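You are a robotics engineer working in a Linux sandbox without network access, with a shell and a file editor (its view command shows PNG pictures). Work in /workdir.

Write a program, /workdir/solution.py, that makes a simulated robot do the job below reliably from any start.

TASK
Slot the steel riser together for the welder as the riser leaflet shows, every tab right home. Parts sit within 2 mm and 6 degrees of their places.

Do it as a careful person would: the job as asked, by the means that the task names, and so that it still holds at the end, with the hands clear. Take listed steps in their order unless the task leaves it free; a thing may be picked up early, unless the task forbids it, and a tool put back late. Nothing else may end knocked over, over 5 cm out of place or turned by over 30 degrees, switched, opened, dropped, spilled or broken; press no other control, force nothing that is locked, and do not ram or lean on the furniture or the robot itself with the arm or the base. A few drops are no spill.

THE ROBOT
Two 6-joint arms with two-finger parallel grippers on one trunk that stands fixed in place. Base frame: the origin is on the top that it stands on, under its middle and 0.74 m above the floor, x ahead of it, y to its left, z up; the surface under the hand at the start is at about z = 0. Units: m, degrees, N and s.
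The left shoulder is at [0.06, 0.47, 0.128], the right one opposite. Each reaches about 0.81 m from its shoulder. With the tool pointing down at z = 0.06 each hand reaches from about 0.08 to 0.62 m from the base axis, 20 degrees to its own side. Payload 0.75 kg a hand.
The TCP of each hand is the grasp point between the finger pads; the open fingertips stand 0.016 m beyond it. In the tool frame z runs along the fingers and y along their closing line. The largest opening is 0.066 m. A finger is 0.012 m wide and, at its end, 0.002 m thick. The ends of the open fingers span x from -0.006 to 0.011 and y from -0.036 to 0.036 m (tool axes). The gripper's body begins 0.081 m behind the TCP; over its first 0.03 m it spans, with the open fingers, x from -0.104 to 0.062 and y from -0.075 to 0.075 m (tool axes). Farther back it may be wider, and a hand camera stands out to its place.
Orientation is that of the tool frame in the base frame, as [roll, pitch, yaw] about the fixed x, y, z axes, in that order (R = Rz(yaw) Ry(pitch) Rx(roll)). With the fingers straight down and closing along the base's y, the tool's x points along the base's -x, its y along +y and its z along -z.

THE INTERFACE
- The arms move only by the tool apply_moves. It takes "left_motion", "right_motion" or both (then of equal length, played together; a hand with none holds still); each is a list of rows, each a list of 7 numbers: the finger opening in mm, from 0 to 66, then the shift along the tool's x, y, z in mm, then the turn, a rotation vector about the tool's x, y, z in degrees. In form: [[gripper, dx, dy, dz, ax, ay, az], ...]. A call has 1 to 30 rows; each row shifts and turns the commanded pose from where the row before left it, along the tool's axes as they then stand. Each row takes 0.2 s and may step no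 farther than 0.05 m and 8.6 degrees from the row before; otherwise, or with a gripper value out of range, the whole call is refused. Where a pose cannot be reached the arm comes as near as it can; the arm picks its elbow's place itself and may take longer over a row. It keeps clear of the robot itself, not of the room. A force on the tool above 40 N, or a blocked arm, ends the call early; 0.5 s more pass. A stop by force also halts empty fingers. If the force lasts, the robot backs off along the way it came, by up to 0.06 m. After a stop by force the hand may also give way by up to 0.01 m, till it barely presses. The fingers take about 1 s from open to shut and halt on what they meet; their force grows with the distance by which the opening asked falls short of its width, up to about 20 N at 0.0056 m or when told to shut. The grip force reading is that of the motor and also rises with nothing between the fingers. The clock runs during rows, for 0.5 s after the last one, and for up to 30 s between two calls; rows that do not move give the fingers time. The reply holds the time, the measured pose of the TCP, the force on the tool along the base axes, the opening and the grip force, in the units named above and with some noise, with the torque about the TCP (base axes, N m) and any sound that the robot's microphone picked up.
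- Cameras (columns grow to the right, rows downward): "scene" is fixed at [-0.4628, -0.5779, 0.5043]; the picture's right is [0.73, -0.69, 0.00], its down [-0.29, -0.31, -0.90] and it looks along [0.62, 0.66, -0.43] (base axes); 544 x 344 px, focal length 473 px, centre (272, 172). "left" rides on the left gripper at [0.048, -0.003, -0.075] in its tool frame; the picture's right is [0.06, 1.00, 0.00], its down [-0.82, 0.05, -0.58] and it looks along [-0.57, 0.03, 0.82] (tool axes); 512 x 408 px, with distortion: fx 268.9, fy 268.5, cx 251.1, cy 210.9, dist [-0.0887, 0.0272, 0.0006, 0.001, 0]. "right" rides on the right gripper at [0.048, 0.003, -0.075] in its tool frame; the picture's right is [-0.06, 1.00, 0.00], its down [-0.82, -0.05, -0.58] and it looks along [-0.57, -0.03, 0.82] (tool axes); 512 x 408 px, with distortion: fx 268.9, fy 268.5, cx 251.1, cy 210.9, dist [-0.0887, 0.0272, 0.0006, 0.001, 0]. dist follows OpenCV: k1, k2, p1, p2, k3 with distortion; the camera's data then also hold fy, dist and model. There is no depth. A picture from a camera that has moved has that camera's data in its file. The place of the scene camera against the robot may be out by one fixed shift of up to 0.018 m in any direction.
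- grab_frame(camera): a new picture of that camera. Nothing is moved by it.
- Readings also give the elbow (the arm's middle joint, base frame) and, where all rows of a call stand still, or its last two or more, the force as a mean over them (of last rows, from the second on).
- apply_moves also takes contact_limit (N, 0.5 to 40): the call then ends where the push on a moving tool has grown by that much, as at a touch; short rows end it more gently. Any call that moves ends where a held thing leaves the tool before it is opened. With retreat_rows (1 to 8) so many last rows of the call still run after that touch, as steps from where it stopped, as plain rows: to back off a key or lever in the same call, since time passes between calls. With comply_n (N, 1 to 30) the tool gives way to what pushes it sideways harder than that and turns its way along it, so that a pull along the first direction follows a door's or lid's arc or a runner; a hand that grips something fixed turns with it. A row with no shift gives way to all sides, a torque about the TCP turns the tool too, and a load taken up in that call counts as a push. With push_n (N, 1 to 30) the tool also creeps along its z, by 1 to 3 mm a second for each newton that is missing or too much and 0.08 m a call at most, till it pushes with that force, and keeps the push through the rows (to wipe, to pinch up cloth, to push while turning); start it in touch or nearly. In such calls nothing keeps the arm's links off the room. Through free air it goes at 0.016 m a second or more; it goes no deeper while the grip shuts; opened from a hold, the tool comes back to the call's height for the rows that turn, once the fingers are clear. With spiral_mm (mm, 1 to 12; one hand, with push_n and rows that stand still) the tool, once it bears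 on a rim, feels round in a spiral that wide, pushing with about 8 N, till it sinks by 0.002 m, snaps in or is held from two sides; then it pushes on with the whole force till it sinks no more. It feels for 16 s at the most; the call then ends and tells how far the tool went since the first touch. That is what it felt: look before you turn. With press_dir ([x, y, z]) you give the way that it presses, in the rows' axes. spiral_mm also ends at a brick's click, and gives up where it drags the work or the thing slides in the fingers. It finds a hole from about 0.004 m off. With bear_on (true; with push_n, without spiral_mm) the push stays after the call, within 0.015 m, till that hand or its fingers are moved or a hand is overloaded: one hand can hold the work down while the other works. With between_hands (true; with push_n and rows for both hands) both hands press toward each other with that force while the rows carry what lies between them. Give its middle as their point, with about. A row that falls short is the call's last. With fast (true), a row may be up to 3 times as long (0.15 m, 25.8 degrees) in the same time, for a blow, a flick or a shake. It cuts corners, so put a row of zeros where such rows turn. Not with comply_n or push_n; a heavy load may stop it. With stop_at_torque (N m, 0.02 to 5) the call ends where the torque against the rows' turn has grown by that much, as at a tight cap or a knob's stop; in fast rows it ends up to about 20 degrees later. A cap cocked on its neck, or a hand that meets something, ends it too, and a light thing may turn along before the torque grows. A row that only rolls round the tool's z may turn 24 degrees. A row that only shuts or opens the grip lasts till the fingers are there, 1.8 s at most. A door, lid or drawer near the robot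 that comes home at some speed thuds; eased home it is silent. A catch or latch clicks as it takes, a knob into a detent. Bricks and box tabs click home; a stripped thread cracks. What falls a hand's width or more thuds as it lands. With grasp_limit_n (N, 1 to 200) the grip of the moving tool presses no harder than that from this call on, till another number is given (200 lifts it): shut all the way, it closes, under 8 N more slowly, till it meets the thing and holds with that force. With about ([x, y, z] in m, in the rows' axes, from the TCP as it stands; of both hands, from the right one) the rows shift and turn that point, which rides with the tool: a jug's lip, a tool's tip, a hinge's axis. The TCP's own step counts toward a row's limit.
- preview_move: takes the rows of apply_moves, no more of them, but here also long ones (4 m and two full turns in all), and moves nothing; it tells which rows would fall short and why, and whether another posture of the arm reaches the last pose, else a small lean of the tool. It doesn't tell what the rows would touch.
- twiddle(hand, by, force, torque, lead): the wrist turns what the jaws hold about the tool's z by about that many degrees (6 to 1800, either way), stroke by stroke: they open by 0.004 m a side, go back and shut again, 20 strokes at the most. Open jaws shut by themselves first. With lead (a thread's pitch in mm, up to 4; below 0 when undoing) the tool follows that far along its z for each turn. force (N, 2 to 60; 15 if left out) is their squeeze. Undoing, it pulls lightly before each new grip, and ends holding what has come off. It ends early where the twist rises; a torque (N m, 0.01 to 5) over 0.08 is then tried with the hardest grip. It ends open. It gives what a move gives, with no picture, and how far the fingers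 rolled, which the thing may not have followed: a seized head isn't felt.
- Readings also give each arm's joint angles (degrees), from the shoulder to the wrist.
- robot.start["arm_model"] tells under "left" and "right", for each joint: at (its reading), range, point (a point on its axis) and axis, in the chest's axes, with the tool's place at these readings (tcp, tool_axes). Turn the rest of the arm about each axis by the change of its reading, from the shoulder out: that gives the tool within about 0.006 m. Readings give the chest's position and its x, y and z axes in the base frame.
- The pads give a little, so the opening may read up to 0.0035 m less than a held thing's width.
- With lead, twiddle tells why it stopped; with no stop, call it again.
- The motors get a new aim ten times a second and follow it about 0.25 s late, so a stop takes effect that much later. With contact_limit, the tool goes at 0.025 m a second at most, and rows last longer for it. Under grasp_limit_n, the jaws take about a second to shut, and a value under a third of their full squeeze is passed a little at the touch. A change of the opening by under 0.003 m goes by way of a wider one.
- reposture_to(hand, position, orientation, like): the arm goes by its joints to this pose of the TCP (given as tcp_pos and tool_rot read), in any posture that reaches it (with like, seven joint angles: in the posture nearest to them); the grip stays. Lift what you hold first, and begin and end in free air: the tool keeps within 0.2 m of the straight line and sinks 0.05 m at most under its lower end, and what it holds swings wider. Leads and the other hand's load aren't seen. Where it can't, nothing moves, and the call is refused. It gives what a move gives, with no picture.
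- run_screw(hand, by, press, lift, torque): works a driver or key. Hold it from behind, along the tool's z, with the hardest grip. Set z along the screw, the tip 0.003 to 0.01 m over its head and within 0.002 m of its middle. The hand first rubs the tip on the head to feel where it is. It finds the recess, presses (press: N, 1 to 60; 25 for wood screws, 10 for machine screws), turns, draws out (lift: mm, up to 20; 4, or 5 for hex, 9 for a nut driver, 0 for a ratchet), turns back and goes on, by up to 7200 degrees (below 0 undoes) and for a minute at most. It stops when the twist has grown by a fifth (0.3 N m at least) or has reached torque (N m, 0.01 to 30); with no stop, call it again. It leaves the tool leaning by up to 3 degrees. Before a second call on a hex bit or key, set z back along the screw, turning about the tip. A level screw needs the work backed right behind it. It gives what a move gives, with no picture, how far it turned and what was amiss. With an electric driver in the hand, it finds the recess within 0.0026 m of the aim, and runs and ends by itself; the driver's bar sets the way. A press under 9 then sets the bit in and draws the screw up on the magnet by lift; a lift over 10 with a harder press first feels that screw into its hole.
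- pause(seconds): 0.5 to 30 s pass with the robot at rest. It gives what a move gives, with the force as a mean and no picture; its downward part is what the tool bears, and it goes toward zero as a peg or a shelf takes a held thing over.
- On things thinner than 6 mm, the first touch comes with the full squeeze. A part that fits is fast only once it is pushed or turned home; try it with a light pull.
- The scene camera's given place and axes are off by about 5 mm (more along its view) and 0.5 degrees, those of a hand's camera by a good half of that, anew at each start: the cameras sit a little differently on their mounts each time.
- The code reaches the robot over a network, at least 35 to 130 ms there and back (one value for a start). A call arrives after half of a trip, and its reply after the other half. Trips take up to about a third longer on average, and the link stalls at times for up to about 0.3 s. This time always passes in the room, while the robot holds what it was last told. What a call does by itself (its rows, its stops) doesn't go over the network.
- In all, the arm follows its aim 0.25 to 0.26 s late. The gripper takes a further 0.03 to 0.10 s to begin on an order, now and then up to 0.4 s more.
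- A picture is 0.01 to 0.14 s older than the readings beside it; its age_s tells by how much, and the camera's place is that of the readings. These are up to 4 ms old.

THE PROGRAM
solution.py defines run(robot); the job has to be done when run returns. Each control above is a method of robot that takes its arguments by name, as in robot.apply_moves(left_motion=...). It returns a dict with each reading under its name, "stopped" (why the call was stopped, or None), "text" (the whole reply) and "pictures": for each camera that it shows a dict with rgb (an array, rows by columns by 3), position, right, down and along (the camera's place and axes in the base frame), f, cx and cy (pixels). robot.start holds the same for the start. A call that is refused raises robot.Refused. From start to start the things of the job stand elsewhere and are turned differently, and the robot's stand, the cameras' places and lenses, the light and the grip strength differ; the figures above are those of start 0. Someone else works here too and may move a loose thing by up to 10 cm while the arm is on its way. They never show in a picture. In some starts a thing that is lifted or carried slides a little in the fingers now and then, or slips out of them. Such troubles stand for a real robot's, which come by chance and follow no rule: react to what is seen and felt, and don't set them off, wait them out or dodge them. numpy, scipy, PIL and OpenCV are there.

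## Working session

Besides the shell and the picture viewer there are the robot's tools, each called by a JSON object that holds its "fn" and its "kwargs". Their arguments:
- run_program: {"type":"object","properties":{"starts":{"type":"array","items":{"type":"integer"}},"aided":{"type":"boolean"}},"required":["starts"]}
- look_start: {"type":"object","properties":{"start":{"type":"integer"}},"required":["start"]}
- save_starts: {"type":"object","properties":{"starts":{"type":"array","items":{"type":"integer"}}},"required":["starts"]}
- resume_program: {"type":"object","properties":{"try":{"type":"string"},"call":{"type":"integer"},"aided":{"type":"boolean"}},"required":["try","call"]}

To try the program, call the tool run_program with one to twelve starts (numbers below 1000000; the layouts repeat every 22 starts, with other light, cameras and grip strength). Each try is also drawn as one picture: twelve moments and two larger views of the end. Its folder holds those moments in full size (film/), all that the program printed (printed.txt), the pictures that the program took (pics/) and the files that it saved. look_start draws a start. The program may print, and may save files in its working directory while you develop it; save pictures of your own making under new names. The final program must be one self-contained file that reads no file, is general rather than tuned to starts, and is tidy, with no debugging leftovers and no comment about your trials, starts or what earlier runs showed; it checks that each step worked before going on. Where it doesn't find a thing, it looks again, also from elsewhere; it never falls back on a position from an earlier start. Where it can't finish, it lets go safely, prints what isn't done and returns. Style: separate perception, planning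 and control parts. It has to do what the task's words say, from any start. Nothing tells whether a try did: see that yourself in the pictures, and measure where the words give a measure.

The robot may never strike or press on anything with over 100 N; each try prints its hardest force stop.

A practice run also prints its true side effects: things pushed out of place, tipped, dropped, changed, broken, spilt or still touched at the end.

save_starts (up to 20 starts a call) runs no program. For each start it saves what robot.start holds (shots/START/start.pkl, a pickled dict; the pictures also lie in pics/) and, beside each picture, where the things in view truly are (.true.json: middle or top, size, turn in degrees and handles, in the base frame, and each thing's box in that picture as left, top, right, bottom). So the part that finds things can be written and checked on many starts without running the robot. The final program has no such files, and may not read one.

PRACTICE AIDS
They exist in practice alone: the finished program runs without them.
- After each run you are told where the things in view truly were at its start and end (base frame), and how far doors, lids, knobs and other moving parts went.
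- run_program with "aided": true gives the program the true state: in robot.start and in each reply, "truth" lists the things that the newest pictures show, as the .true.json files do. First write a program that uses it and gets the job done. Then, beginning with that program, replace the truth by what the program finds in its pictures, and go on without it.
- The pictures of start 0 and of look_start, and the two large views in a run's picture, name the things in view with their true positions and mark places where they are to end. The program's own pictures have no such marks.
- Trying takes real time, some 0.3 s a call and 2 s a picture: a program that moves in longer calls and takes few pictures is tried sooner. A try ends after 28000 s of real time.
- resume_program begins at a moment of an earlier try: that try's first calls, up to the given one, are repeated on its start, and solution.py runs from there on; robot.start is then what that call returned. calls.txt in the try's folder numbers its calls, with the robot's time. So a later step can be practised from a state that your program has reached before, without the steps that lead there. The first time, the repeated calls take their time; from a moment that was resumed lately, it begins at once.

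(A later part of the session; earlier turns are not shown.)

```bash
cd /workdir && ls && wc -l src/*.py && cat src/f_bench.py
```

```text
cal.pkl
dry.py
e1.py
e2.py
edit.py
ev.py
ex3.py
ex4.py
ex5.py
ex6.py
ex7.py
ex8.py
ex9.py
ex_lib.py
exlib2.py
exlib3.py
exlib4.py
kin.py
m1.py
m10.py
m11.py
m12.py
m13.py
m14.py
m15.py
m16.py
m17.py
m18.py
m19.py
m2.py
m20.py
m21.py
m22.py
m23.py
m24.py
m3.py
m4.py
m5.py
m6.py
m7.py
m8.py
m9.py
mem.py
mem2.py
mont.py
n1.py
n10.py
n11.py
n12.py
n13.py
n14.py
n15.py
n16.py
n17.py
n18.py
n19.py
n2.py
n20.py
n21.py
n22.py
n23.py
n24.py
n25.py
n3.py
n4.py
n5.py
n6.py
n7.py
n8.py
n9.py
p1.py
p2.py
p3.py
p4.py
p5.py
p6.py
p7.py
p8.py
p9.py
pics
plot.py
runs
shots
show2.py
showlog.py
showlook.py
solution.py
src
src_013
src_021
src_026
src_030
src_031
start0
t1.py
t2.py
t3.py
t4.py
tools.py
tools2.py
v
   111 src/a_geometry.py
   223 src/b_solids.py
   148 src/c_parts.py
   304 src/d_fitting.py
   135 src/e_kinematics.py
   419 src/f_bench.py
   324 src/g_planning.py
   296 src/h_control.py
   355 src/i_job.py
  2315 total
# ======================================================================================
# Perception of the bench: what stands where.
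# ======================================================================================

WORK_AREA = np.array([(-90.0, -440.0), (440.0, 440.0)])
ON_LEVEL = spread((8, 8, 1.0), (0.4, 0.4, 5))
STANDING = spread((3, 3, 1.0), (1, 1, 10))
AT_REST = spread((0.5, 0.5, 0.25), (0.7, 0.5, 0.8))
SET_DOWN = spread(2.0, 3.0)
IN_FINGERS = spread((2, 0.3, 2), (0.6, 3, 0.6))
FALLEN = spread(5.0, 8.0)
CAMERA_DOUBT = spread(1.5, 0.3)

TABLE = Body("table")
FIXTURES = Body("robot", Shape(
    rod((0, 0, 0), (0, 0, 38), 49), rod((0, 0, 38), (0, 0, 68), 42), rod((0, 0, 60), (-8, 0, 95), 30), rod((0, 0, 70), (-140, 0, 520), 20),
    *(rod((60, y, 0), (60, y, height), radius) for y in (-470, 470) for height, radius in ((20, 105), (85, 65), (160, 40)))))


class Part(Body):
    """A part of the kit: loose, in a rack, or on the work."""

    def __init__(self, kind, at, base=None):
        super().__init__(kind.name, kind.shape, at)
        self.kind = kind
        self.base = base  # the rack or sole plate that holds it
        self.seat = None  # the seat in which it was seen to be home

    @property
    def middle(self):
        return apply(self.pose, self.kind.middle)


def set_poses(things, poses):
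    for thing, at in zip(things, poses):
        thing.pose = at


def nearest(point, others):
    """Which of some points, seen from above, is so close to this one that both must be the same thing?"""
    distances = [np.linalg.norm((point - other)[:2]) for other in others]
    return int(np.argmin(distances)) if min(distances, default=np.inf) < 18 else None


def spots(step, centre=None, reach=0.0):
    """A grid of places on the bench top: all of the work area, or round a centre."""
    low, high = WORK_AREA if centre is None else (centre[:2] - reach, centre[:2] + reach)
    return np.stack(np.meshgrid(*(np.arange(a, b + step / 2, step) for a, b in zip(low, high)), [0.0]), -1).reshape(-1, 3)


def relief(bodies):
    """A function that tells how high some bodies reach over any points."""
    corner, cell = WORK_AREA[0] - 200, 2.0
    heights = np.zeros(((WORK_AREA[1] + 200 - corner)[::-1] / cell).astype(int), np.float32)
    for corners in sorted((apply(body.pose, hull.corners) for body in bodies for hull in body.shape.hulls), key=lambda c: c[:, 2].max()):
        cv2.fillConvexPoly(heights, cv2.convexHull(np.round((corners[:, :2] - corner) / cell).astype(np.int32)), float(corners[:, 2].max()))

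    def over(points):
        column, row = np.moveaxis(np.clip((points[..., :2] - corner) / cell + 0.5, 0, np.array(heights.shape[::-1]) - 1).astype(int), -1, 0)
        return heights[row, column]

    return over


def sweep(views, shape, places, postures, slack, count, lifts=0.0, apart=None):
    """The likeliest poses of a shape that is set down at any of some places in any of some postures.

    It may be lifted by a height for each posture and place.
    """
    size = np.linalg.norm(np.subtract(*shape.bounds))
    offsets = np.broadcast_to(places + np.multiply.outer(lifts, UP), (len(postures), len(places), 3))
    values, cover = np.zeros(offsets.shape[:2]), np.full(len(places), 0.5)
    for view in views:
        shown = np.flatnonzero(view.shows(places, -size / 4) if size < 100 else view.frames(places, -size / 4))
        cover[shown] += size < 100
        tiles = np.unique(np.floor(places[shown, :2] / max(90, size)), axis=0, return_inverse=True)[1].ravel()
        for members in (shown[tiles == tile] for tile in np.unique(tiles)):
            centre = places[members].mean(0)
            moves = np.tile(np.eye(4), (len(members), 1, 1))
            for k, posture in enumerate(postures):
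                moves[:, :3, 3] = offsets[k, members] - centre
                edges = world_edges(view, [Body("", shape, pose(centre) @ posture)], most=int(np.clip(size / 2, 40, 110)))
                values[k, members] += scores(view, edges, moves, slack)
    values /= np.sqrt(cover)
    best = np.unravel_index(np.argsort(-values, None)[:3000], values.shape)
    poses = np.array(postures)[best[0]]
    poses[:, :3, 3] += offsets[best]
    return best_apart(poses, values[best], box_corners(*np.transpose(shape.bounds)), count, apart or max(size / 4, 24))


def level_doubt(body, sigma):
    """The covariance of a body's twist, given standard deviations along the axes of the bench."""
    return about(pose(rotation=body.pose[:3, :3].T), sigma)


def snap(views, bodies, moves, slack, scenery=(), reluctance=0.0):
    """Move some bodies together by whichever of many moves (world poses) matches the views best."""
    corners = apply(bodies[0].pose, box_corners(*np.transpose(bodies[0].shape.bounds)))
    travel = np.linalg.norm(corners @ moves[:, :3, :3].transpose(0, 2, 1) + moves[:, None, :3, 3] - corners, axis=2).mean(1)
    values = sum(scores(view, world_edges(view, bodies, scenery), moves, slack) for view in views) - reluctance * travel
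    best = moves[np.argmax(values)]
    for body in bodies:
        body.pose = best @ body.pose


def moves_about(frame, *axes):
    return frame @ grid(*axes) @ inv(frame)


def line_up(view, bodies, scenery, reach):
    """Shift a view by up to some mm so that it roughly matches known bodies."""
    centre = pose(bodies[0].pose[:3, 3], view.pose[:3, :3])
    step = np.clip(np.linalg.norm(centre[:3, 3] - view.eye) / 80, 1.5, 3)
    moves = moves_about(centre, (reach, step), (reach, step), (min(reach, 12), 3 * step), 0, 0, (min(reach / 5, 6), step))
    view.pose = inv(moves[scores(view, world_edges(view, bodies, scenery), moves, 5).argmax()]) @ view.pose


def register(view, bodies, scenery, reach):
    """Find a view's pose against known bodies, from up to some mm off."""
    expected = view.pose.copy()
    line_up(view, bodies, scenery, reach)
    return Fit([view], scenery).look(view, bodies).tie(view, spread(reach, reach / 4), expected).solve((8, 5, 3, 2, 2))


class Bench:
    """All that is known to be on the bench."""

    def __init__(self):
        self.sole = self.leaflet = None
        self.racks, self.parts = {}, []
        self.astray = []  # racks or the work that have been moved
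        self.leads = []  # where things were last seen that have not yet been looked for there
        self.searches = 0  # how many there have been since a thing was last lost

    def bodies(self):
        return [body for body in (self.sole, self.leaflet, *self.racks.values(), *self.parts) if body is not None]

    def group(self, base):
        return [base] + [part for part in self.parts if part.base is base]

    def find_sole(self, view):
        """Look for the sole plate in a view whose pose may be some degrees out."""
        best, turns = (0.45, None), [shift(0, 0, SOLE_TOP) @ turn("z", yaw) for yaw in range(0, 180, 7)]
        believed = view.pose.copy()
        for at in sweep([view], SOLE, spots(9), turns, 8, 5):
            sole, view.pose = Body("sole plate", SOLE, at), believed
            share, count = register(view, [sole], [], 15).agreement()
            if count > 120 and share > best[0]:
                best = share, believed @ inv(view.pose) @ at
        view.pose = believed
        if best[1] is not None:
            self.sole = Body("sole plate", SOLE, shift(*best[1][:2, 3], SOLE_TOP) @ turn("z", heading(best[1])))
        return self.sole is not None

    def settle_on(self, views, body, scenery=None, sigma=ON_LEVEL):
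        """Fit a body that rests on a level; how far the views bear it out, and with how many edges."""
        fit = Fit([body], self.bodies() if scenery is None else scenery).tie(body, level_doubt(body, sigma))
        for view in views:
            fit.look(view, [body])
        return fit.solve((5, 3, 2)).agreement()

    def find_leaflet(self, views):
        for at in sweep(views, LEAFLET, spots(12), [turn("z", yaw) for yaw in range(-150, -25, 5)], 7, 2):
            leaflet = Body("leaflet", LEAFLET, at)
            snap(views, [leaflet], moves_about(at, (12, 3), (9, 3), 0, 0, 0, (6, 1.5)), 3, self.bodies())
            share, count = self.settle_on(views, leaflet)
            if share > 0.55 and count > 90:
                self.leaflet = leaflet
                return

    def locate(self, base, view, views, places, yaws):
        """Look in one view for a rack or the work, with all that it holds, and check it in all views, also as if bare."""
        group, best = self.group(base), (0.56, None)
        loaded = Shape(*(Shape(body.shape, frame=inv(base.pose) @ body.pose) for body in group))
        scenery = [body for body in self.bodies() if body not in group]
        for at in sweep([view], loaded, places, [shift(0, 0, base.pose[2, 3]) @ turn("z", yaw) for yaw in yaws], 7, 3):
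            body = Body(base.name, loaded, at)
            snap([view], [body], moves_about(at, (9, 3), (9, 3), 0, 0, 0, (6, 1.5)), 3)
            if self.settle_on([view], body, scenery)[0] > 0.45:
                share, count = self.settle_on(views, body, scenery)
                share = max(share, self.settle_on(views, Body(base.name, base.shape, body.pose), [*scenery, body])[0])
                if share > best[0] and count > 400:
                    best = share, body.pose @ inv(base.pose)
        for body in group if best[1] is not None else ():
            body.pose = best[1] @ body.pose
        return best[1] is not None

    def find_rack(self, name, views):
        shape, contents = RACKS[name]
        rack, known = Body(name, shape), self.parts
        self.parts = known + [Part(kind, place, rack) for kind, place in contents]
        if any(self.locate(rack, view, views, spots(10), range(0, 360, 8)) for view in views):
            self.racks[name] = rack
        else:
            self.parts = known

    def levels(self, places):
        """The places, each raised to the top of the rack or plate under it."""
        return places + np.outer(relief([self.sole, *self.racks.values()])(places), UP)

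    def guess(self, kind, postures, views, spot):
        """The best fit of a round part near a spot, and how far the views bear it out."""
        views = [view for view in views if view.shows(spot[None], -10)[0]]
        at = sweep(views, kind.shape, self.levels(spots(3, spot, 15)), postures, 3, 1)[0]
        part = Part(kind, at)
        snap(views, [part], moves_about(pose(at[:3, 3]), (3, 1), (3, 1), 0, 0, 0, (10, 10) if len(postures) > 1 else 0), 2)
        share, count = self.settle_on(views, part, sigma=STANDING)
        return share * min(count / 80, 1) - 0.01 * abs(part.pose[2, 3] - at[2, 3]), part

    def find_round_parts(self, views, wanted, places):
        """Look for some loose round parts, standing, lying or upended."""
        known, sites, guesses, things = [part.middle for part in self.parts if part.kind.round or part.seat is None], [], [], []
        for kind in dict.fromkeys(wanted):
            for at in sweep(views, kind.shape, self.levels(places), kind.postures(0), 3, 7):
                if nearest(at[:3, 3], known + sites) is None:
                    sites.append(at[:3, 3])
        for site in sites:
            here = [self.guess(kind, kind.postures(0), views, site) for kind in ROUND_KINDS]
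            if 0.3 < max(share for share, _ in here) < 0.65:
                here += [self.guess(kind, kind.postures(roll), views, site) for kind in ROUND_KINDS for roll in kind.rolls]
            guesses += [(share, part) for share, part in here if share > 0.53 and nearest(part.middle, known) is None]
        for share, part in sorted(guesses, key=lambda guess: -guess[0]):
            k = nearest(part.middle, [middle for middle, _, _ in things])
            if k is None:
                things.append((part.middle, share, {part.kind: (share, part)}))
            elif share > things[k][1] - 0.06:
                things[k][2].setdefault(part.kind, (share, part))
        table = np.array([[fits.get(kind, (0,))[0] for kind in wanted] for _, _, fits in things]).reshape(len(things), len(wanted))
        self.parts += [things[i][2][wanted[j]][1] for i, j in zip(*linear_sum_assignment(table, maximize=True)) if table[i, j]]

    def find_fallen(self, kind, views, starts):
        """Fit a part from each of some poses, and keep the fit that explains most."""
        best = 0.0, None
        for at in starts:
            part = Part(kind, at)
            snap(views, [part], moves_about(pose(part.middle), (6, 2), (6, 2), (4, 4), 0, 0, (6, 3)), 3, self.bodies())
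            share, count = self.settle_on(views, part, sigma=FALLEN)
            merit = np.mean([scores(view, world_edges(view, [part], self.bodies()), np.eye(4)[None], 2)[0] for view in views])
            if share > 0.55 and count > 80 and merit > best[0]:
                best = merit, part
        if best[1] is not None:
            self.parts.append(best[1])

    def tumbles(self, kind, views, places):
        """The likeliest poses of a flat part that lies or leans on whatever is at some places."""
        postures, heights = [at for roll in kind.rolls for at in kind.postures(roll, 9)], relief(self.bodies())
        feet = [apply(at, kind.skin[thinned(np.arange(len(kind.skin)), 120)]) for at in postures]
        lifts = np.array([np.maximum(heights(places[:, None] + points) - points[:, 2], 0).max(1) for points in feet])
        return sweep(views, kind.shape, places, postures, 6, 10, lifts, 14)

    def take_stock(self, views, centre=None):
        """Look in some views, near a centre or all over the bench, for whatever is missing or has gone astray."""
        self.review([self.sole, *self.racks.values()], views, 0.3)
        for base in list(self.astray):
            if any(self.locate(base, view, views, spots(10, centre, 130), range(0, 360, 8)) for view in views):
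                self.astray.remove(base)
        self.review([part for part in self.parts if part.base is None], views, 0.4)
        self.review([part for part in self.parts if part.seat is None and part.base not in (None, *self.astray)], views, 0.3)
        for name in [name for name in RACKS if name not in self.racks]:
            self.find_rack(name, views)
        if self.leaflet is None:
            self.find_leaflet(views)
        for view in views:
            view.discount(self.bodies(), self.bodies())
            for body in filter(None, (FIXTURES, self.leaflet)):
                view.blank(body.shape, body.pose)
        if any(kind.round for kind in self.missing()):
            self.find_round_parts(views, [kind for kind in self.missing() if kind.round], spots(3, centre, 130))
        for kind in self.missing() if len(self.racks) == len(RACKS) else ():
            slots = [rack.pose @ slot for rack, slot in self.empty_slots(kind)] + [self.sole.pose @ seat for seat in self.empty_seats(kind)]
            self.find_fallen(kind, views, slots + ([] if kind.round else self.tumbles(kind, views, spots(6, centre, 110))))
        for part in self.parts:
            if part.base is None and self.over(part, self.sole):
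                part.base = self.sole
                part.seat = next((seat for seat in self.empty_seats(part.kind) if self.is_home(part, self.sole, seat)), None)

    def check(self, body, views, sigma):
        """A body fitted afresh where it is thought to be, how far some views bear that out, and with how many edges."""
        trial = copy.copy(body)
        return trial, *self.settle_on(views, trial, [other for other in self.bodies() if other is not body], sigma)

    def review(self, bodies, views, least):
        """Count as lost those of some bodies that the views show well and do not bear out."""
        for body in bodies:
            _, share, count = self.check(body, views, STANDING)
            if count > 100 and share < least and body not in self.astray:
                self.lose(body)

    def lose(self, body):
        """Take note that a thing is not where it was thought to be."""
        self.leads.append(apply(body.pose, np.mean(body.shape.bounds, 0)))
        self.searches = 0
        if body in self.parts:
            self.parts.remove(body)
        elif body not in self.astray:
            self.astray.append(body)

    def missing(self):
        """The kinds of the parts that have not been found."""
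        return [kind for kind in LEAFLET_ORDER for _ in kind.seats[sum(part.kind is kind for part in self.parts):]]

    def complete(self):
        return self.leaflet is not None and not self.astray and not self.missing()

    def examine(self, views, base, part, pads=None, hints=()):
        """Refit a rack, the work or a lone part with all that it holds, and the views of it.

        If pads is given (their frame, in the part's), the part is in the fingers of the hand that took the first view.
        With hints, it has just been let go near one of these poses. Gives how far the views bear out the base and the part.
        """
        loose = part if pads is not None or hints else None
        group, scenery = [body for body in self.group(base) if body is not loose], [FIXTURES, *self.bodies()]
        believed = [view.pose for view in views]
        for view in views:
            line_up(view, group, scenery, 6)
        if loose is None:
            fit = self.refit(views, believed, group)
            return fit.agreement()[0], fit.agreement(body=part)[0]
        things, outcomes = [*views, *group, loose], []
        start = [thing.pose for thing in things[1:-1]]
        for eye, at in self.hunches(views, believed[0], loose, pads, hints):
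            set_poses(things, [eye, *start, at])
            fit = self.refit(views, believed, group, loose, pads)
            borne_out = [[share * min(count / 25, 1) for share, count in (fit.agreement(view, body) for view in views)] for body in (base, loose)]
            share, count = fit.agreement(body=loose)
            merit = np.mean(borne_out[1]) + sum(fit.agreement(view)[0] for view in views) / 2 + share / 2
            merit -= 0.015 * gap(views[0].pose, believed[0])[0] + 0.02 * len(outcomes)
            outcomes.append((merit, (max(borne_out[0]), share * min(count / 25, 1)), [thing.pose for thing in things]))
        _, shares, poses = max(outcomes, key=lambda outcome: outcome[0])
        set_poses(things, poses)
        return shares

    def hunches(self, views, believed, loose, pads, hints):
        """Pairs of poses of the first camera and the loose part from which a fit is worth starting, likeliest first."""
        scenery, eye, at = [FIXTURES, *self.bodies()], views[0].pose, loose.pose

        def snapped(start, frame, *moves):
            part = Part(loose.kind, start)
            snap(views[-1:], [part], moves_about(start @ frame, *moves), 2, [body for body in scenery if body is not loose], 0.002)
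            return part.pose

        if pads is None:
            pairs = [(eye, guess) for guess in (at, *hints, snapped(at, np.eye(4), (3, 1), (3, 1), (9, 1), 0, (9, 3), 0))]
        else:
            carried = snapped(at, np.eye(4), (5, 1), (5, 1), (7, 1), 0, 0, 0)
            pairs = [(believed, at), (eye, eye @ inv(believed) @ at), (carried @ inv(at) @ believed, carried)]
            pairs += [(believed, guess) for guess in (*hints, snapped(at, pads, (8, 1), 0, (12, 1), 0, (30, 2), 0))]
        corners, chosen = box_corners(*np.transpose(loose.shape.bounds)), []
        for pair in pairs:
            if all(max(np.linalg.norm(apply(a, corners) - apply(b, corners), axis=1).max() for a, b in zip(pair, other)) > 1.5 for other in chosen):
                chosen.append(pair)
        return chosen

    def refit(self, views, believed, group, loose=None, pads=None):
        base, shown = group[0], group + [loose] * (loose is not None)
        fit = Fit([*views, *shown], [FIXTURES, *self.bodies()])
        fit.tie(base, level_doubt(base, STANDING if isinstance(base, Part) else spread((2, 2, 0.5), (0.15, 0.15, 1))))
        for part in group[1:]:
            fit.tie(part, AT_REST, to=base)
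        for view, at in zip(views, believed):
            fit.look(view, shown).tie(view, CAMERA_DOUBT, at)
        if pads is not None:
            fit.tie(loose, about(pads, IN_FINGERS), to=views[0])
        elif loose is not None:
            fit.tie(loose, SET_DOWN, to=base)
        return fit.solve()

    def amiss(self, views):
        """The parts of the work that some views plainly show to be gone or not home."""
        self.examine(views, self.sole, self.sole)
        found = []
        for part in self.group(self.sole)[1:]:
            trial, share, count = self.check(part, views, spread((0.5, 0.5, 2), 1))
            if count > 60 and (share < 0.35 or self.off_seat(trial, self.sole, part.seat)[1] > 2.5):
                found.append(part)
        return found

    def next_kind(self):
        return next((kind for kind in LEAFLET_ORDER if self.empty_seats(kind)), None)

    def spare(self, kind):
        return [part for part in self.parts if part.kind is kind and part.seat is None]

    def empty_seats(self, kind):
        return [seat for seat in kind.seats if not any(part.seat is seat for part in self.parts)]

    def empty_slots(self, kind):
        """The free places for a kind in the racks."""
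        slots = [(rack, slot) for name, rack in self.racks.items() for one, slot in RACKS[name][1] if one is kind]
        taken = [part.pose[:3, 3] for part in self.parts if part.base is not None or part.pose[2, 3] < 25]
        return [(rack, slot) for rack, slot in slots if nearest((rack.pose @ slot)[:3, 3], taken) is None]

    @staticmethod
    def over(part, base):
        low, high = base.shape.bounds
        return bool(np.all(np.abs(apply(inv(base.pose), part.middle) - (low + high) / 2)[:2] < (high - low)[:2] / 2))

    def place_of(self, kind, base, seat):
        """Where a seat is, leaning toward the parts that locate it as they truly sit."""
        below = [part for part in self.parts if part.kind is kind.rests_on and part.seat is not None and part.base is base]
        if not below:
            return base.pose @ seat
        poses = [inv(self.sole.pose) @ part.pose for part in below]
        x, y = np.mean([at[:2, 3] - part.seat[:2, 3] for at, part in zip(poses, below)], axis=0)
        yaw = 0 if kind.round else np.mean([wrap(heading(at) - heading(part.seat), 180) for at, part in zip(poses, below)])
        return self.sole.pose @ shift(0.75 * x, 0.75 * y) @ turn("z", 0.75 * yaw) @ seat

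    @staticmethod
    def off_seat(part, base, seat):
        """How far a part is from a seat: sideways and upward (mm), and in angle (degrees)."""
        off = inv(base.pose @ seat) @ part.pose
        angle = lean(off) if part.kind.round else min(gap(off, turn("z", yaw))[1] for yaw in part.kind.turns)
        return np.hypot(off[0, 3], off[1, 3]), off[2, 3], angle

    def is_home(self, part, base, seat):
        aside, above, angle = self.off_seat(part, base, seat)
        return aside < (2.5 if base is self.sole else 6) and abs(above) < 1.9 and angle < 4.5
```

```bash
cd /workdir && cat src/d_fitting.py && cat p3.py tools2.py
```

```text
# ======================================================================================
# Perception: laying the edges of known shapes on the edges in pictures.
# ======================================================================================


class Body:
    """Something with a pose, and with a shape if it can be seen."""

    def __init__(self, name, shape=None, at=None, halo=0.0):
        self.name, self.shape = name, shape
        self.halo = halo  # how much wider a berth it is given than other things
        self.pose = np.eye(4) if at is None else at

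    def blocks(self, points, eye):
        back = inv(self.pose)
        return self.shape.blocks(apply(back, points), apply(back, eye))


class View:
    """A picture with its lens and the best known pose of its camera (x right, y down, z ahead)."""

    def __init__(self, picture):
        self.rgb = np.asarray(picture["rgb"])
        self.smooth = cv2.GaussianBlur(self.rgb.astype(np.float32), (0, 0), 0.6)
        self.focal = np.array([picture["f"], picture.get("fy", picture["f"])], float)
        self.centre = np.array([picture["cx"], picture["cy"]], float)
        self.dist = np.array(picture.get("dist", np.zeros(5)), float)
        self.size = np.array(self.rgb.shape[1::-1])
        axes = np.stack([picture[name] for name in ("right", "down", "along")], 1)
        self.pose = pose(np.array(picture["position"]) * 1000, Rotation.from_matrix(axes).as_matrix())
        self.clear = np.ones(self.rgb.shape[:2], bool)
        self.screens, self.maps = [], {}

    @property
    def eye(self):
        return self.pose[:3, 3]

    def imagined(self, at):
        """The same camera in another pose, with nothing in front of it."""
        view = copy.copy(self)
        view.pose, view.screens = at, []
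        return view

    def lens(self, x, y, z):
        z = np.maximum(z, 1.0)
        x, y = np.clip(x / z, -2, 2), np.clip(y / z, -2, 2)
        (k1, k2, p1, p2, k3), (fx, fy), (cx, cy) = self.dist.tolist(), self.focal.tolist(), self.centre.tolist()
        r2 = x * x + y * y
        gain = 1 + r2 * (k1 + r2 * (k2 + r2 * k3)) + 2 * p1 * y + 2 * p2 * x
        return (x * gain + p2 * r2) * fx + cx, (y * gain + p1 * r2) * fy + cy

    def pixels(self, local):
        return np.stack(self.lens(*np.moveaxis(local, -1, 0)), -1)

    def project(self, points):
        return self.pixels(apply(inv(self.pose), points))

    def frames(self, points, border=4):
        """Which points lie within the picture's frame?"""
        local = apply(inv(self.pose), points)
        px = self.pixels(local)
        return (local[:, 2] > 20) & np.all((px > border) & (px < self.size - 1 - border), axis=1)

    def shows(self, points, border=4):
        """Which points lie in the picture and not behind a hand?"""
        shown = self.frames(points, border)
        for screen in self.screens:
            shown[shown] = ~screen.blocks(apply(inv(self.pose), points[shown]), np.zeros(3))
        return shown

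    def screen_off(self, shape, at):
        """Take note of something in front of the camera, such as fingers."""
        self.screens.append(Body("screen", shape, inv(self.pose) @ at))

    def blank(self, shape, at):
        """Leave a shape's whole area out of searches."""
        clear, shares = self.clear.astype(np.uint8), np.linspace(0, 1, 12)[:, None, None, None]
        for hull in shape.hulls:
            local = apply(inv(self.pose) @ at, (shares * hull.faces + (1 - shares) * np.roll(hull.faces, 1, 1)).reshape(-1, 3))
            local = local[(local[:, 2] > 5) & (np.abs(local[:, :2]).max(1) < 1.6 * local[:, 2])]
            if len(local) > 2:
                cv2.fillConvexPoly(clear, cv2.convexHull(np.round(self.pixels(local)).astype(np.int32)), 0)
        self.clear, self.maps = clear.astype(bool), {}

    def discount(self, bodies, scenery):
        """Leave the edges of known bodies out of searches."""
        clear = self.clear.astype(np.uint8)
        for body in bodies:
            points, along, _ = world_edges(self, [body], scenery, 5000)
            shown = self.frames(points, -10)
            ends = np.stack([self.project(points[shown] + reach * along[shown]) for reach in (-3, 3)], 1)
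            cv2.polylines(clear, np.round(ends).astype(np.int32), False, 0, 4)
        self.clear, self.maps = clear.astype(bool), {}

    def colours(self, pixels):
        flat = np.asarray(pixels, np.float32).reshape(-1, pixels.shape[-2], 2)
        values = cv2.remap(self.smooth, flat, None, cv2.INTER_LINEAR, borderMode=cv2.BORDER_REPLICATE)
        return values.reshape(*pixels.shape[:-1], 3)

    def edge_maps(self, slack):
        """For eight directions, how much (in percent) each pixel speaks for an edge across it; with a blank border."""
        if slack not in self.maps:
            gx, gy = (cv2.Sobel(self.smooth, -1, i, 1 - i) / 8 for i in (1, 0))
            xx, yy, xy = (gx * gx).mean(2), (gy * gy).mean(2), (gx * gy).mean(2)
            strength = edge_strength(np.sqrt(xx + yy), self.smooth.mean(2)) * self.clear
            bearing = np.arctan2(2 * xy, xx - yy) / 2
            disc = cv2.getStructuringElement(cv2.MORPH_ELLIPSE, (2 * int(slack / 2) + 1,) * 2)
            layers = [(strength * np.maximum(np.cos(2 * (bearing - k * np.pi / 8)), 0) ** 3).astype(np.float32) for k in range(8)]
            layers = np.stack([cv2.GaussianBlur(cv2.dilate(layer, disc), (0, 0), 0.4 * slack) for layer in layers])
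            percent = np.round(100 * (layers - 0.5 * np.roll(layers, 4, 0) - 0.1) * self.clear)
            self.maps[slack] = np.pad(percent.astype(np.int8), ((0, 0), (1, 1), (1, 1)))
        return self.maps[slack]


def edge_strength(slope, brightness):
    """From 0 for grain to 1 for a plain edge."""
    ratio = (slope / (1.3 + 0.022 * brightness)) ** 2
    return ratio / (1 + ratio)


class Sighting:
    """The edges of one body that one view should show, and the picture edges near them."""

    STEP = 0.5

    def __init__(self, view, body, others):
        self.view, self.body = view, body
        points, along, contour = body.shape.edges(apply(inv(body.pose), view.eye))
        world = apply(body.pose, points)
        keep = np.flatnonzero(view.shows(world))
        for other in [body] + [other for other in others if other is not body]:
            if len(keep):
                keep = keep[~other.blocks(world[keep], view.eye)]
        self.points, self.contour = points[keep], contour[keep]
        self.px = view.project(world[keep])
        run = view.project(apply(body.pose, self.points + along[keep])) - self.px
        self.run = unit(run)
        self.normal = self.run[:, ::-1] * (1, -1)
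        self.weight = np.clip(np.linalg.norm(run, axis=1) / 1.2, 0, 1) * np.where(self.contour, 1.0, 0.7)
        pairs = KDTree(self.px).query_pairs(5, output_type="ndarray")
        i, j = np.concatenate([pairs, pairs[:, ::-1]]).T
        across, beyond = (np.abs(((self.px[j] - self.px[i]) * way[i]).sum(1)) for way in (self.normal, self.run))
        beside = (beyond < 3.5) & (across > 0.6) & (across < 3.5) & (np.abs((self.run[i] * self.run[j]).sum(1)) > 0.97)
        self.blurred = np.zeros(len(keep))  # how far off a parallel edge is that runs into this one
        np.maximum.at(self.blurred, i[beside], across[beside])

    def __len__(self):
        return len(self.points)

    def measure(self, reach):
        """Find the strongest picture edges within reach (pixels) across each model edge."""
        offsets = np.arange(-reach - 1.5, reach + 1.6, self.STEP)
        lines = self.px[:, None, None] + offsets[:, None] * self.normal[:, None, None] + np.array([-1.2, 0, 1.2])[:, None, None] * self.run[:, None, None]
        profile = self.view.colours(lines).mean(1)
        slope = np.sqrt(((profile[:, 2:] - profile[:, :-2]) ** 2).mean(2)) / (2 * self.STEP)
        before, middle, after = slope[:, :-2], slope[:, 1:-1], slope[:, 2:]
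        strength = edge_strength(middle, profile[:, 2:-2].mean(2)) * ((middle > before) & (middle >= after))
        place = offsets[2:-2] + self.STEP * np.clip((before - after) / np.minimum(2 * (before - 2 * middle + after), -1e-6), -0.5, 0.5)
        best = np.argsort(-strength, axis=1)[:, :4]
        self.found, self.strength = np.take_along_axis(place, best, 1), np.take_along_axis(strength, best, 1)

    def residuals(self, scale):
        """Distances to the likeliest picture edges, how well each is borne out, and the points in camera axes."""
        local = apply(inv(self.view.pose) @ self.body.pose, self.points)
        errors = ((self.view.pixels(local) - self.px) * self.normal).sum(1)[:, None] - self.found
        likelihood = self.strength * np.exp(-0.5 * errors**2 / (scale**2 + (self.blurred[:, None] / 2) ** 2))
        support = likelihood.max(1)
        share = likelihood / np.maximum(likelihood.sum(1, keepdims=True), 1e-9)
        return (errors * share).sum(1), support, local

    def slopes(self, local):
        """How the residuals change with a twist of the camera and of the body."""
        scaled = self.normal * self.view.focal / local[:, 2:]
        gradient = np.hstack([scaled, -(scaled * local[:, :2]).sum(1, keepdims=True) / local[:, 2:]])
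        turned = gradient @ (inv(self.view.pose) @ self.body.pose)[:3, :3]
        return -np.hstack([gradient, np.cross(local, gradient)]), np.hstack([turned, np.cross(self.points, turned)])

    def foreseen_doubt(self):
        """The covariance of the body's twist if the picture showed all of these edges."""
        slope = self.slopes(apply(inv(self.view.pose) @ self.body.pose, self.points))[1]
        slope *= (np.sqrt(self.weight) / np.hypot(Fit.EDGE_NOISE, self.blurred))[:, None]
        return np.linalg.inv(slope.T @ slope + np.diag(spread(3, 3) ** -2))


class Fit:
    """Least squares over the poses of cameras and bodies, from picture edges and from what was known before."""

    EDGE_NOISE = 0.9

    def __init__(self, free, scenery=()):
        self.free, self.scenery = list(free), list(scenery)
        self.pairs, self.ties = [], []

    def look(self, view, bodies):
        self.pairs += [(view, body) for body in bodies]
        return self

    def tie(self, body, sigma, expected=None, to=None):
        """Hold a pose near what is expected (its present value by default), in the world or relative to another."""
        if expected is None:
            expected = body.pose.copy() if to is None else inv(to.pose) @ body.pose
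        self.ties.append((body, to, expected, np.diag(1 / sigma) if sigma.ndim == 1 else np.linalg.cholesky(np.linalg.inv(sigma)).T))
        return self

    def add(self, residual, *terms):
        J = np.zeros((len(residual), 6 * len(self.free)))
        for owner, slope in terms:
            if owner in self.free:
                J[:, 6 * self.free.index(owner):][:, :6] += slope
        self.information += J.T @ J
        self.gradient += J.T @ residual

    def solve(self, reaches=(5, 3, 2)):
        for reach in reaches:
            self.sightings = [s for s in (Sighting(view, body, self.scenery) for view, body in self.pairs) if len(s)]
            for sighting in self.sightings:
                sighting.measure(reach)
            for scale in np.geomspace(0.6 * reach, max(0.25 * reach, 0.7), 7):
                self.step(scale)
        self.covariance = np.linalg.inv(self.information)
        return self

    def step(self, scale):
        self.information, self.gradient = np.eye(6 * len(self.free)) * 1e-6, np.zeros(6 * len(self.free))
        for sighting in self.sightings:
            error, support, local = sighting.residuals(scale)
            noise = np.hypot(max(self.EDGE_NOISE, scale), sighting.blurred)
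            weight = np.sqrt(support * sighting.weight) / noise
            of_camera, of_body = sighting.slopes(local)
            self.add(error * weight, (sighting.view, of_camera * weight[:, None]), (sighting.body, of_body * weight[:, None]))
        for body, to, expected, root in self.ties:
            relative = body.pose if to is None else inv(to.pose) @ body.pose
            off = inv(expected) @ relative
            slope = root @ np.block([[off[:3, :3], np.zeros((3, 3))], [np.zeros((3, 3)), np.eye(3)]])
            self.add(root @ to_twist(off), (body, slope), (to, -slope @ adjoint(inv(relative))))
        for owner, twist in zip(self.free, -np.linalg.solve(self.information, self.gradient).reshape(-1, 6)):
            owner.pose = owner.pose @ from_twist(twist)

    def doubt(self, owner):
        k = 6 * self.free.index(owner)
        return self.covariance[k:k + 6, k:k + 6]

    def agreement(self, view=None, body=None):
        """The share of model edges borne out, and how many there are, for one view, one body or all."""
        chosen = [s for s in self.sightings if view in (None, s.view) and body in (None, s.body)]
        count = sum(s.weight.sum() for s in chosen)
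        borne_out = sum((s.residuals(0.9)[1] * s.weight).sum() for s in chosen)
        return borne_out / max(count, 1.0), count


def scores(view, edges, poses, slack):
    """How well edges (points, directions, weights), moved by each of many poses, match a view; 0 if out of sight."""
    points, runs, weights = (np.asarray(column, np.float32) for column in edges)
    maps, result = view.edge_maps(slack), []
    for batch in np.array_split((inv(view.pose) @ poses).astype(np.float32), 1 + len(poses) * len(points) // 60000):
        x, y, z = (batch[:, :3, :3] @ points.T + batch[:, :3, 3:]).transpose(1, 0, 2)
        dx, dy, dz = (batch[:, :3, :3] @ runs.T).transpose(1, 0, 2)
        layer = (np.arctan2(dy * z - y * dz, dx * z - x * dz) * (8 / np.pi) + 12.5).astype(int) % 8
        column, row = (np.clip(values + 1.5, 0, size + 1).astype(int) for values, size in zip(view.lens(x, y, z), view.size))
        result.append(maps[layer, row, column].astype(np.float32) @ weights)
    return np.concatenate(result) / max(weights.sum(), 1.0) / 100


def grid(*axes):
    """Poses for all combinations of (x, y, z, roll, pitch, yaw); each axis is 0 or (reach, step), in mm or degrees."""
    values = [np.arange(-round(a[0] / a[1]), round(a[0] / a[1]) + 1) * a[1] if a else [0.0] for a in axes]
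    twists = np.stack(np.meshgrid(*values, indexing="ij"), -1).reshape(-1, 6)
    poses = np.tile(np.eye(4), (len(twists), 1, 1))
    poses[:, :3, 3] = twists[:, :3]
    poses[:, :3, :3] = Rotation.from_rotvec(twists[:, 3:] * DEG).as_matrix()
    return poses


def world_edges(view, bodies, scenery=(), most=200):
    """An even choice of the edges of some bodies that an eye can see, in the world: points, directions, weights."""
    rows = []
    for body in bodies:
        points, along, contour = body.shape.edges(apply(inv(body.pose), view.eye))
        rows.append((apply(body.pose, points), along @ body.pose[:3, :3].T, np.where(contour, 1.0, 0.7)))
    points, along, weights = (np.concatenate(column) for column in zip(*rows))
    keep = thinned(np.arange(len(points)), 2 * most)
    for other in dict.fromkeys([*bodies, *scenery]):
        keep = keep[~other.blocks(points[keep], view.eye)]
    keep = thinned(keep, most)
    foreshortening = np.linalg.norm(np.cross(along[keep], unit(points[keep] - view.eye)), axis=1)
    return points[keep], along[keep], weights[keep] * foreshortening


def thinned(indices, most):
    return indices[np.linspace(0, len(indices) - 1, min(most, len(indices))).astype(int)]


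def best_apart(poses, values, points, count, apart):
    """The best poses that place some points at least so many mm apart from one another."""
    order = np.argsort(-values)[:3000]
    placed = points @ poses[order, :3, :3].transpose(0, 2, 1) + poses[order, None, :3, 3]
    chosen, free = [], np.ones(len(order), bool)
    while free.any() and len(chosen) < count:
        k = free.argmax()
        chosen.append(poses[order[k]])
        free &= np.linalg.norm(placed - placed[k], axis=2).mean(1) > apart
    return chosen


from tools2 import *
# usage: run stock  x y z  -> crops round a point from all the views of a stock
def stock_of(R,i,after=False):
    rec=R.D['stocks'][i]; b=bench_of(rec['after' if after else 'state']); views=[]
    for k,p0 in zip(rec['views'],rec['poses']):
        v=R.view(k,True); l=R.pics[k]
        for side in R.arms: v.blank((fingers if side==l['side'] else whole_hand)(round(max(l['widths'][side],0))),l['tools'][side])
        v.pose=p0.copy(); views.append(v)
    return b,views,rec['centre']
def crop(v,point,half=60,zoom=3,bodies=(),scenery=()):
    c=v.project(np.array([point],float))[0]
    M=np.array([[zoom,0,-(c[0]-half)*zoom],[0,zoom,-(c[1]-half)*zoom]])
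    im=cv2.warpAffine((255*(v.rgb[...,::-1]/255.)**0.7).astype(np.uint8),M,(2*half*zoom,)*2,flags=cv2.INTER_CUBIC)
    for body in bodies:
        for p in Sighting(v,body,scenery).px: cv2.circle(im,tuple(np.round(M@[*p,1]).astype(int).tolist()),1,(0,0,255),-1)
    return cv2.rotate(im,cv2.ROTATE_180)
if __name__=='__main__':
    ims=[]
    for spec in sys.argv[1:]:
        run,i,*p=spec.split(','); R=Replay('runs/'+run); b,views,c=stock_of(R,int(i),True); old=len(R.D['stocks'][int(i)]['state'])
        p=np.array(p,float); views=[v for v in views if v.frames(p[None])[0]][:4]
        ims+=[crop(v,p,55,3,b.bodies()[old:],b.bodies()) for v in views]+[np.zeros((330,330,3),np.uint8)]*(4-len(views))
    mont(ims,'v/a.png',4,1)
from tools import *
loadsrc(globals())
def start_of(k): return pickle.load(open(f'/workdir/shots/{k}/start.pkl','rb'))
def truth_of(k):
    import json
    out={}
    for f in glob.glob(f'/workdir/shots/{k}/pics/*.true.json'):
        for t in json.load(open(f))['things']: out[(t['name'],tuple(t['centre']))]=t
    return list(out.values())
class FakeRobot:
    def __init__(s,k): s.start=start_of(k)
def draw_hulls(im,v,body,col=(0,0,255)):
    for h in body.shape.hulls:
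        px=v.project(apply(body.pose,h.corners)); cv2.polylines(im,[cv2.convexHull(np.round(px).astype(np.int32))],True,col)
class Replay:
    """Rebuilds views from a log."""
    def __init__(s,run):
        D=pickle.load(open(run+'/log.pkl','rb')); s.pics=D['pics']; s.moves=D['moves']; s.start=D['start']; s.D=D
        if os.path.exists(run+'/rgb.bin'):
            mm=np.memmap(run+'/rgb.bin',np.uint8,'r').reshape(-1,408,512,3)
            for l in s.pics: l['pic']['rgb']=mm[l['pic']['rgb']]
        s.link=Link(s); s.arms={a.side:a for a in s.link.arms}
    def view(s,i,logged=False):
        l=s.pics[i]; v=View(l['pic']); v.index=i
        for side,a in s.arms.items(): a.q=l['q'][side]
        tools=l['tools'] if logged else {k:a.tool for k,a in s.arms.items()}
        v.pose=l['pose'].copy() if logged else tools[l['side']]@s.arms[l['side']].model.seat
        for side in s.arms: v.screen_off((fingers if side==l['side'] else whole_hand)(round(max(l['widths'][side],0))),tools[side])
        return v
KINDS={k.name:k for k in LEAFLET_ORDER}
def bench_of(state):
    b=Bench(); named={}
    for name,at,base,seat in state:
        if name in KINDS:
            p=Part(KINDS[name],at.copy(),named.get(base)); b.parts.append(p)
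            if seat is not None: p.seat=min(p.kind.seats,key=lambda s:np.abs(s-seat).sum())
        elif name in RACKS: named[name]=b.racks[name]=Body(name,RACKS[name][0],at.copy())
        elif name=='sole plate': named[name]=b.sole=Body(name,SOLE,at.copy())
        else: b.leaflet=Body(name,LEAFLET,at.copy())
    return b
def look_of(R,i,after=False):
    rec=R.D['looks'][i]; b=bench_of(rec['after' if after else 'state']); B=b.bodies(); views=[]
    for k,p0,p1 in zip(rec['views'],rec['poses'],rec['poses_after']):
        v=R.view(k,True); l=R.pics[k]
        for side in R.arms: v.blank((fingers if side==l['side'] else whole_hand)(round(max(l['widths'][side],0))),l['tools'][side])
        v.pose=(p1 if after else p0).copy(); views.append(v)
    return b,views,B[rec['base']],B[rec['base'] if rec['loose'] is None else rec['loose']],rec['pads']
def overlay(v,b,focus,zoom=4,half=60,bodies=None,plain=False):
    c=v.project(apply(focus.pose,np.array([[0,0,getattr(getattr(focus,'kind',None),'height',0)/3.]])))[0]
    M=np.array([[zoom,0,-(c[0]-half)*zoom],[0,zoom,-(c[1]-half)*zoom]])
    im=cv2.warpAffine((255*(v.rgb[...,::-1]/255.)**0.7).astype(np.uint8),M,(2*half*zoom,)*2,flags=cv2.INTER_CUBIC)
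    if not plain:
      for body in bodies or [focus]:
        s=Sighting(v,body,[FIXTURES,*b.bodies()])
        for p in s.px: cv2.circle(im,tuple(np.round(M@[*p,1]).astype(int).tolist()),1,(0,0,255) if body is focus else (0,255,0),-1)
    return cv2.rotate(im,cv2.ROTATE_180)
```

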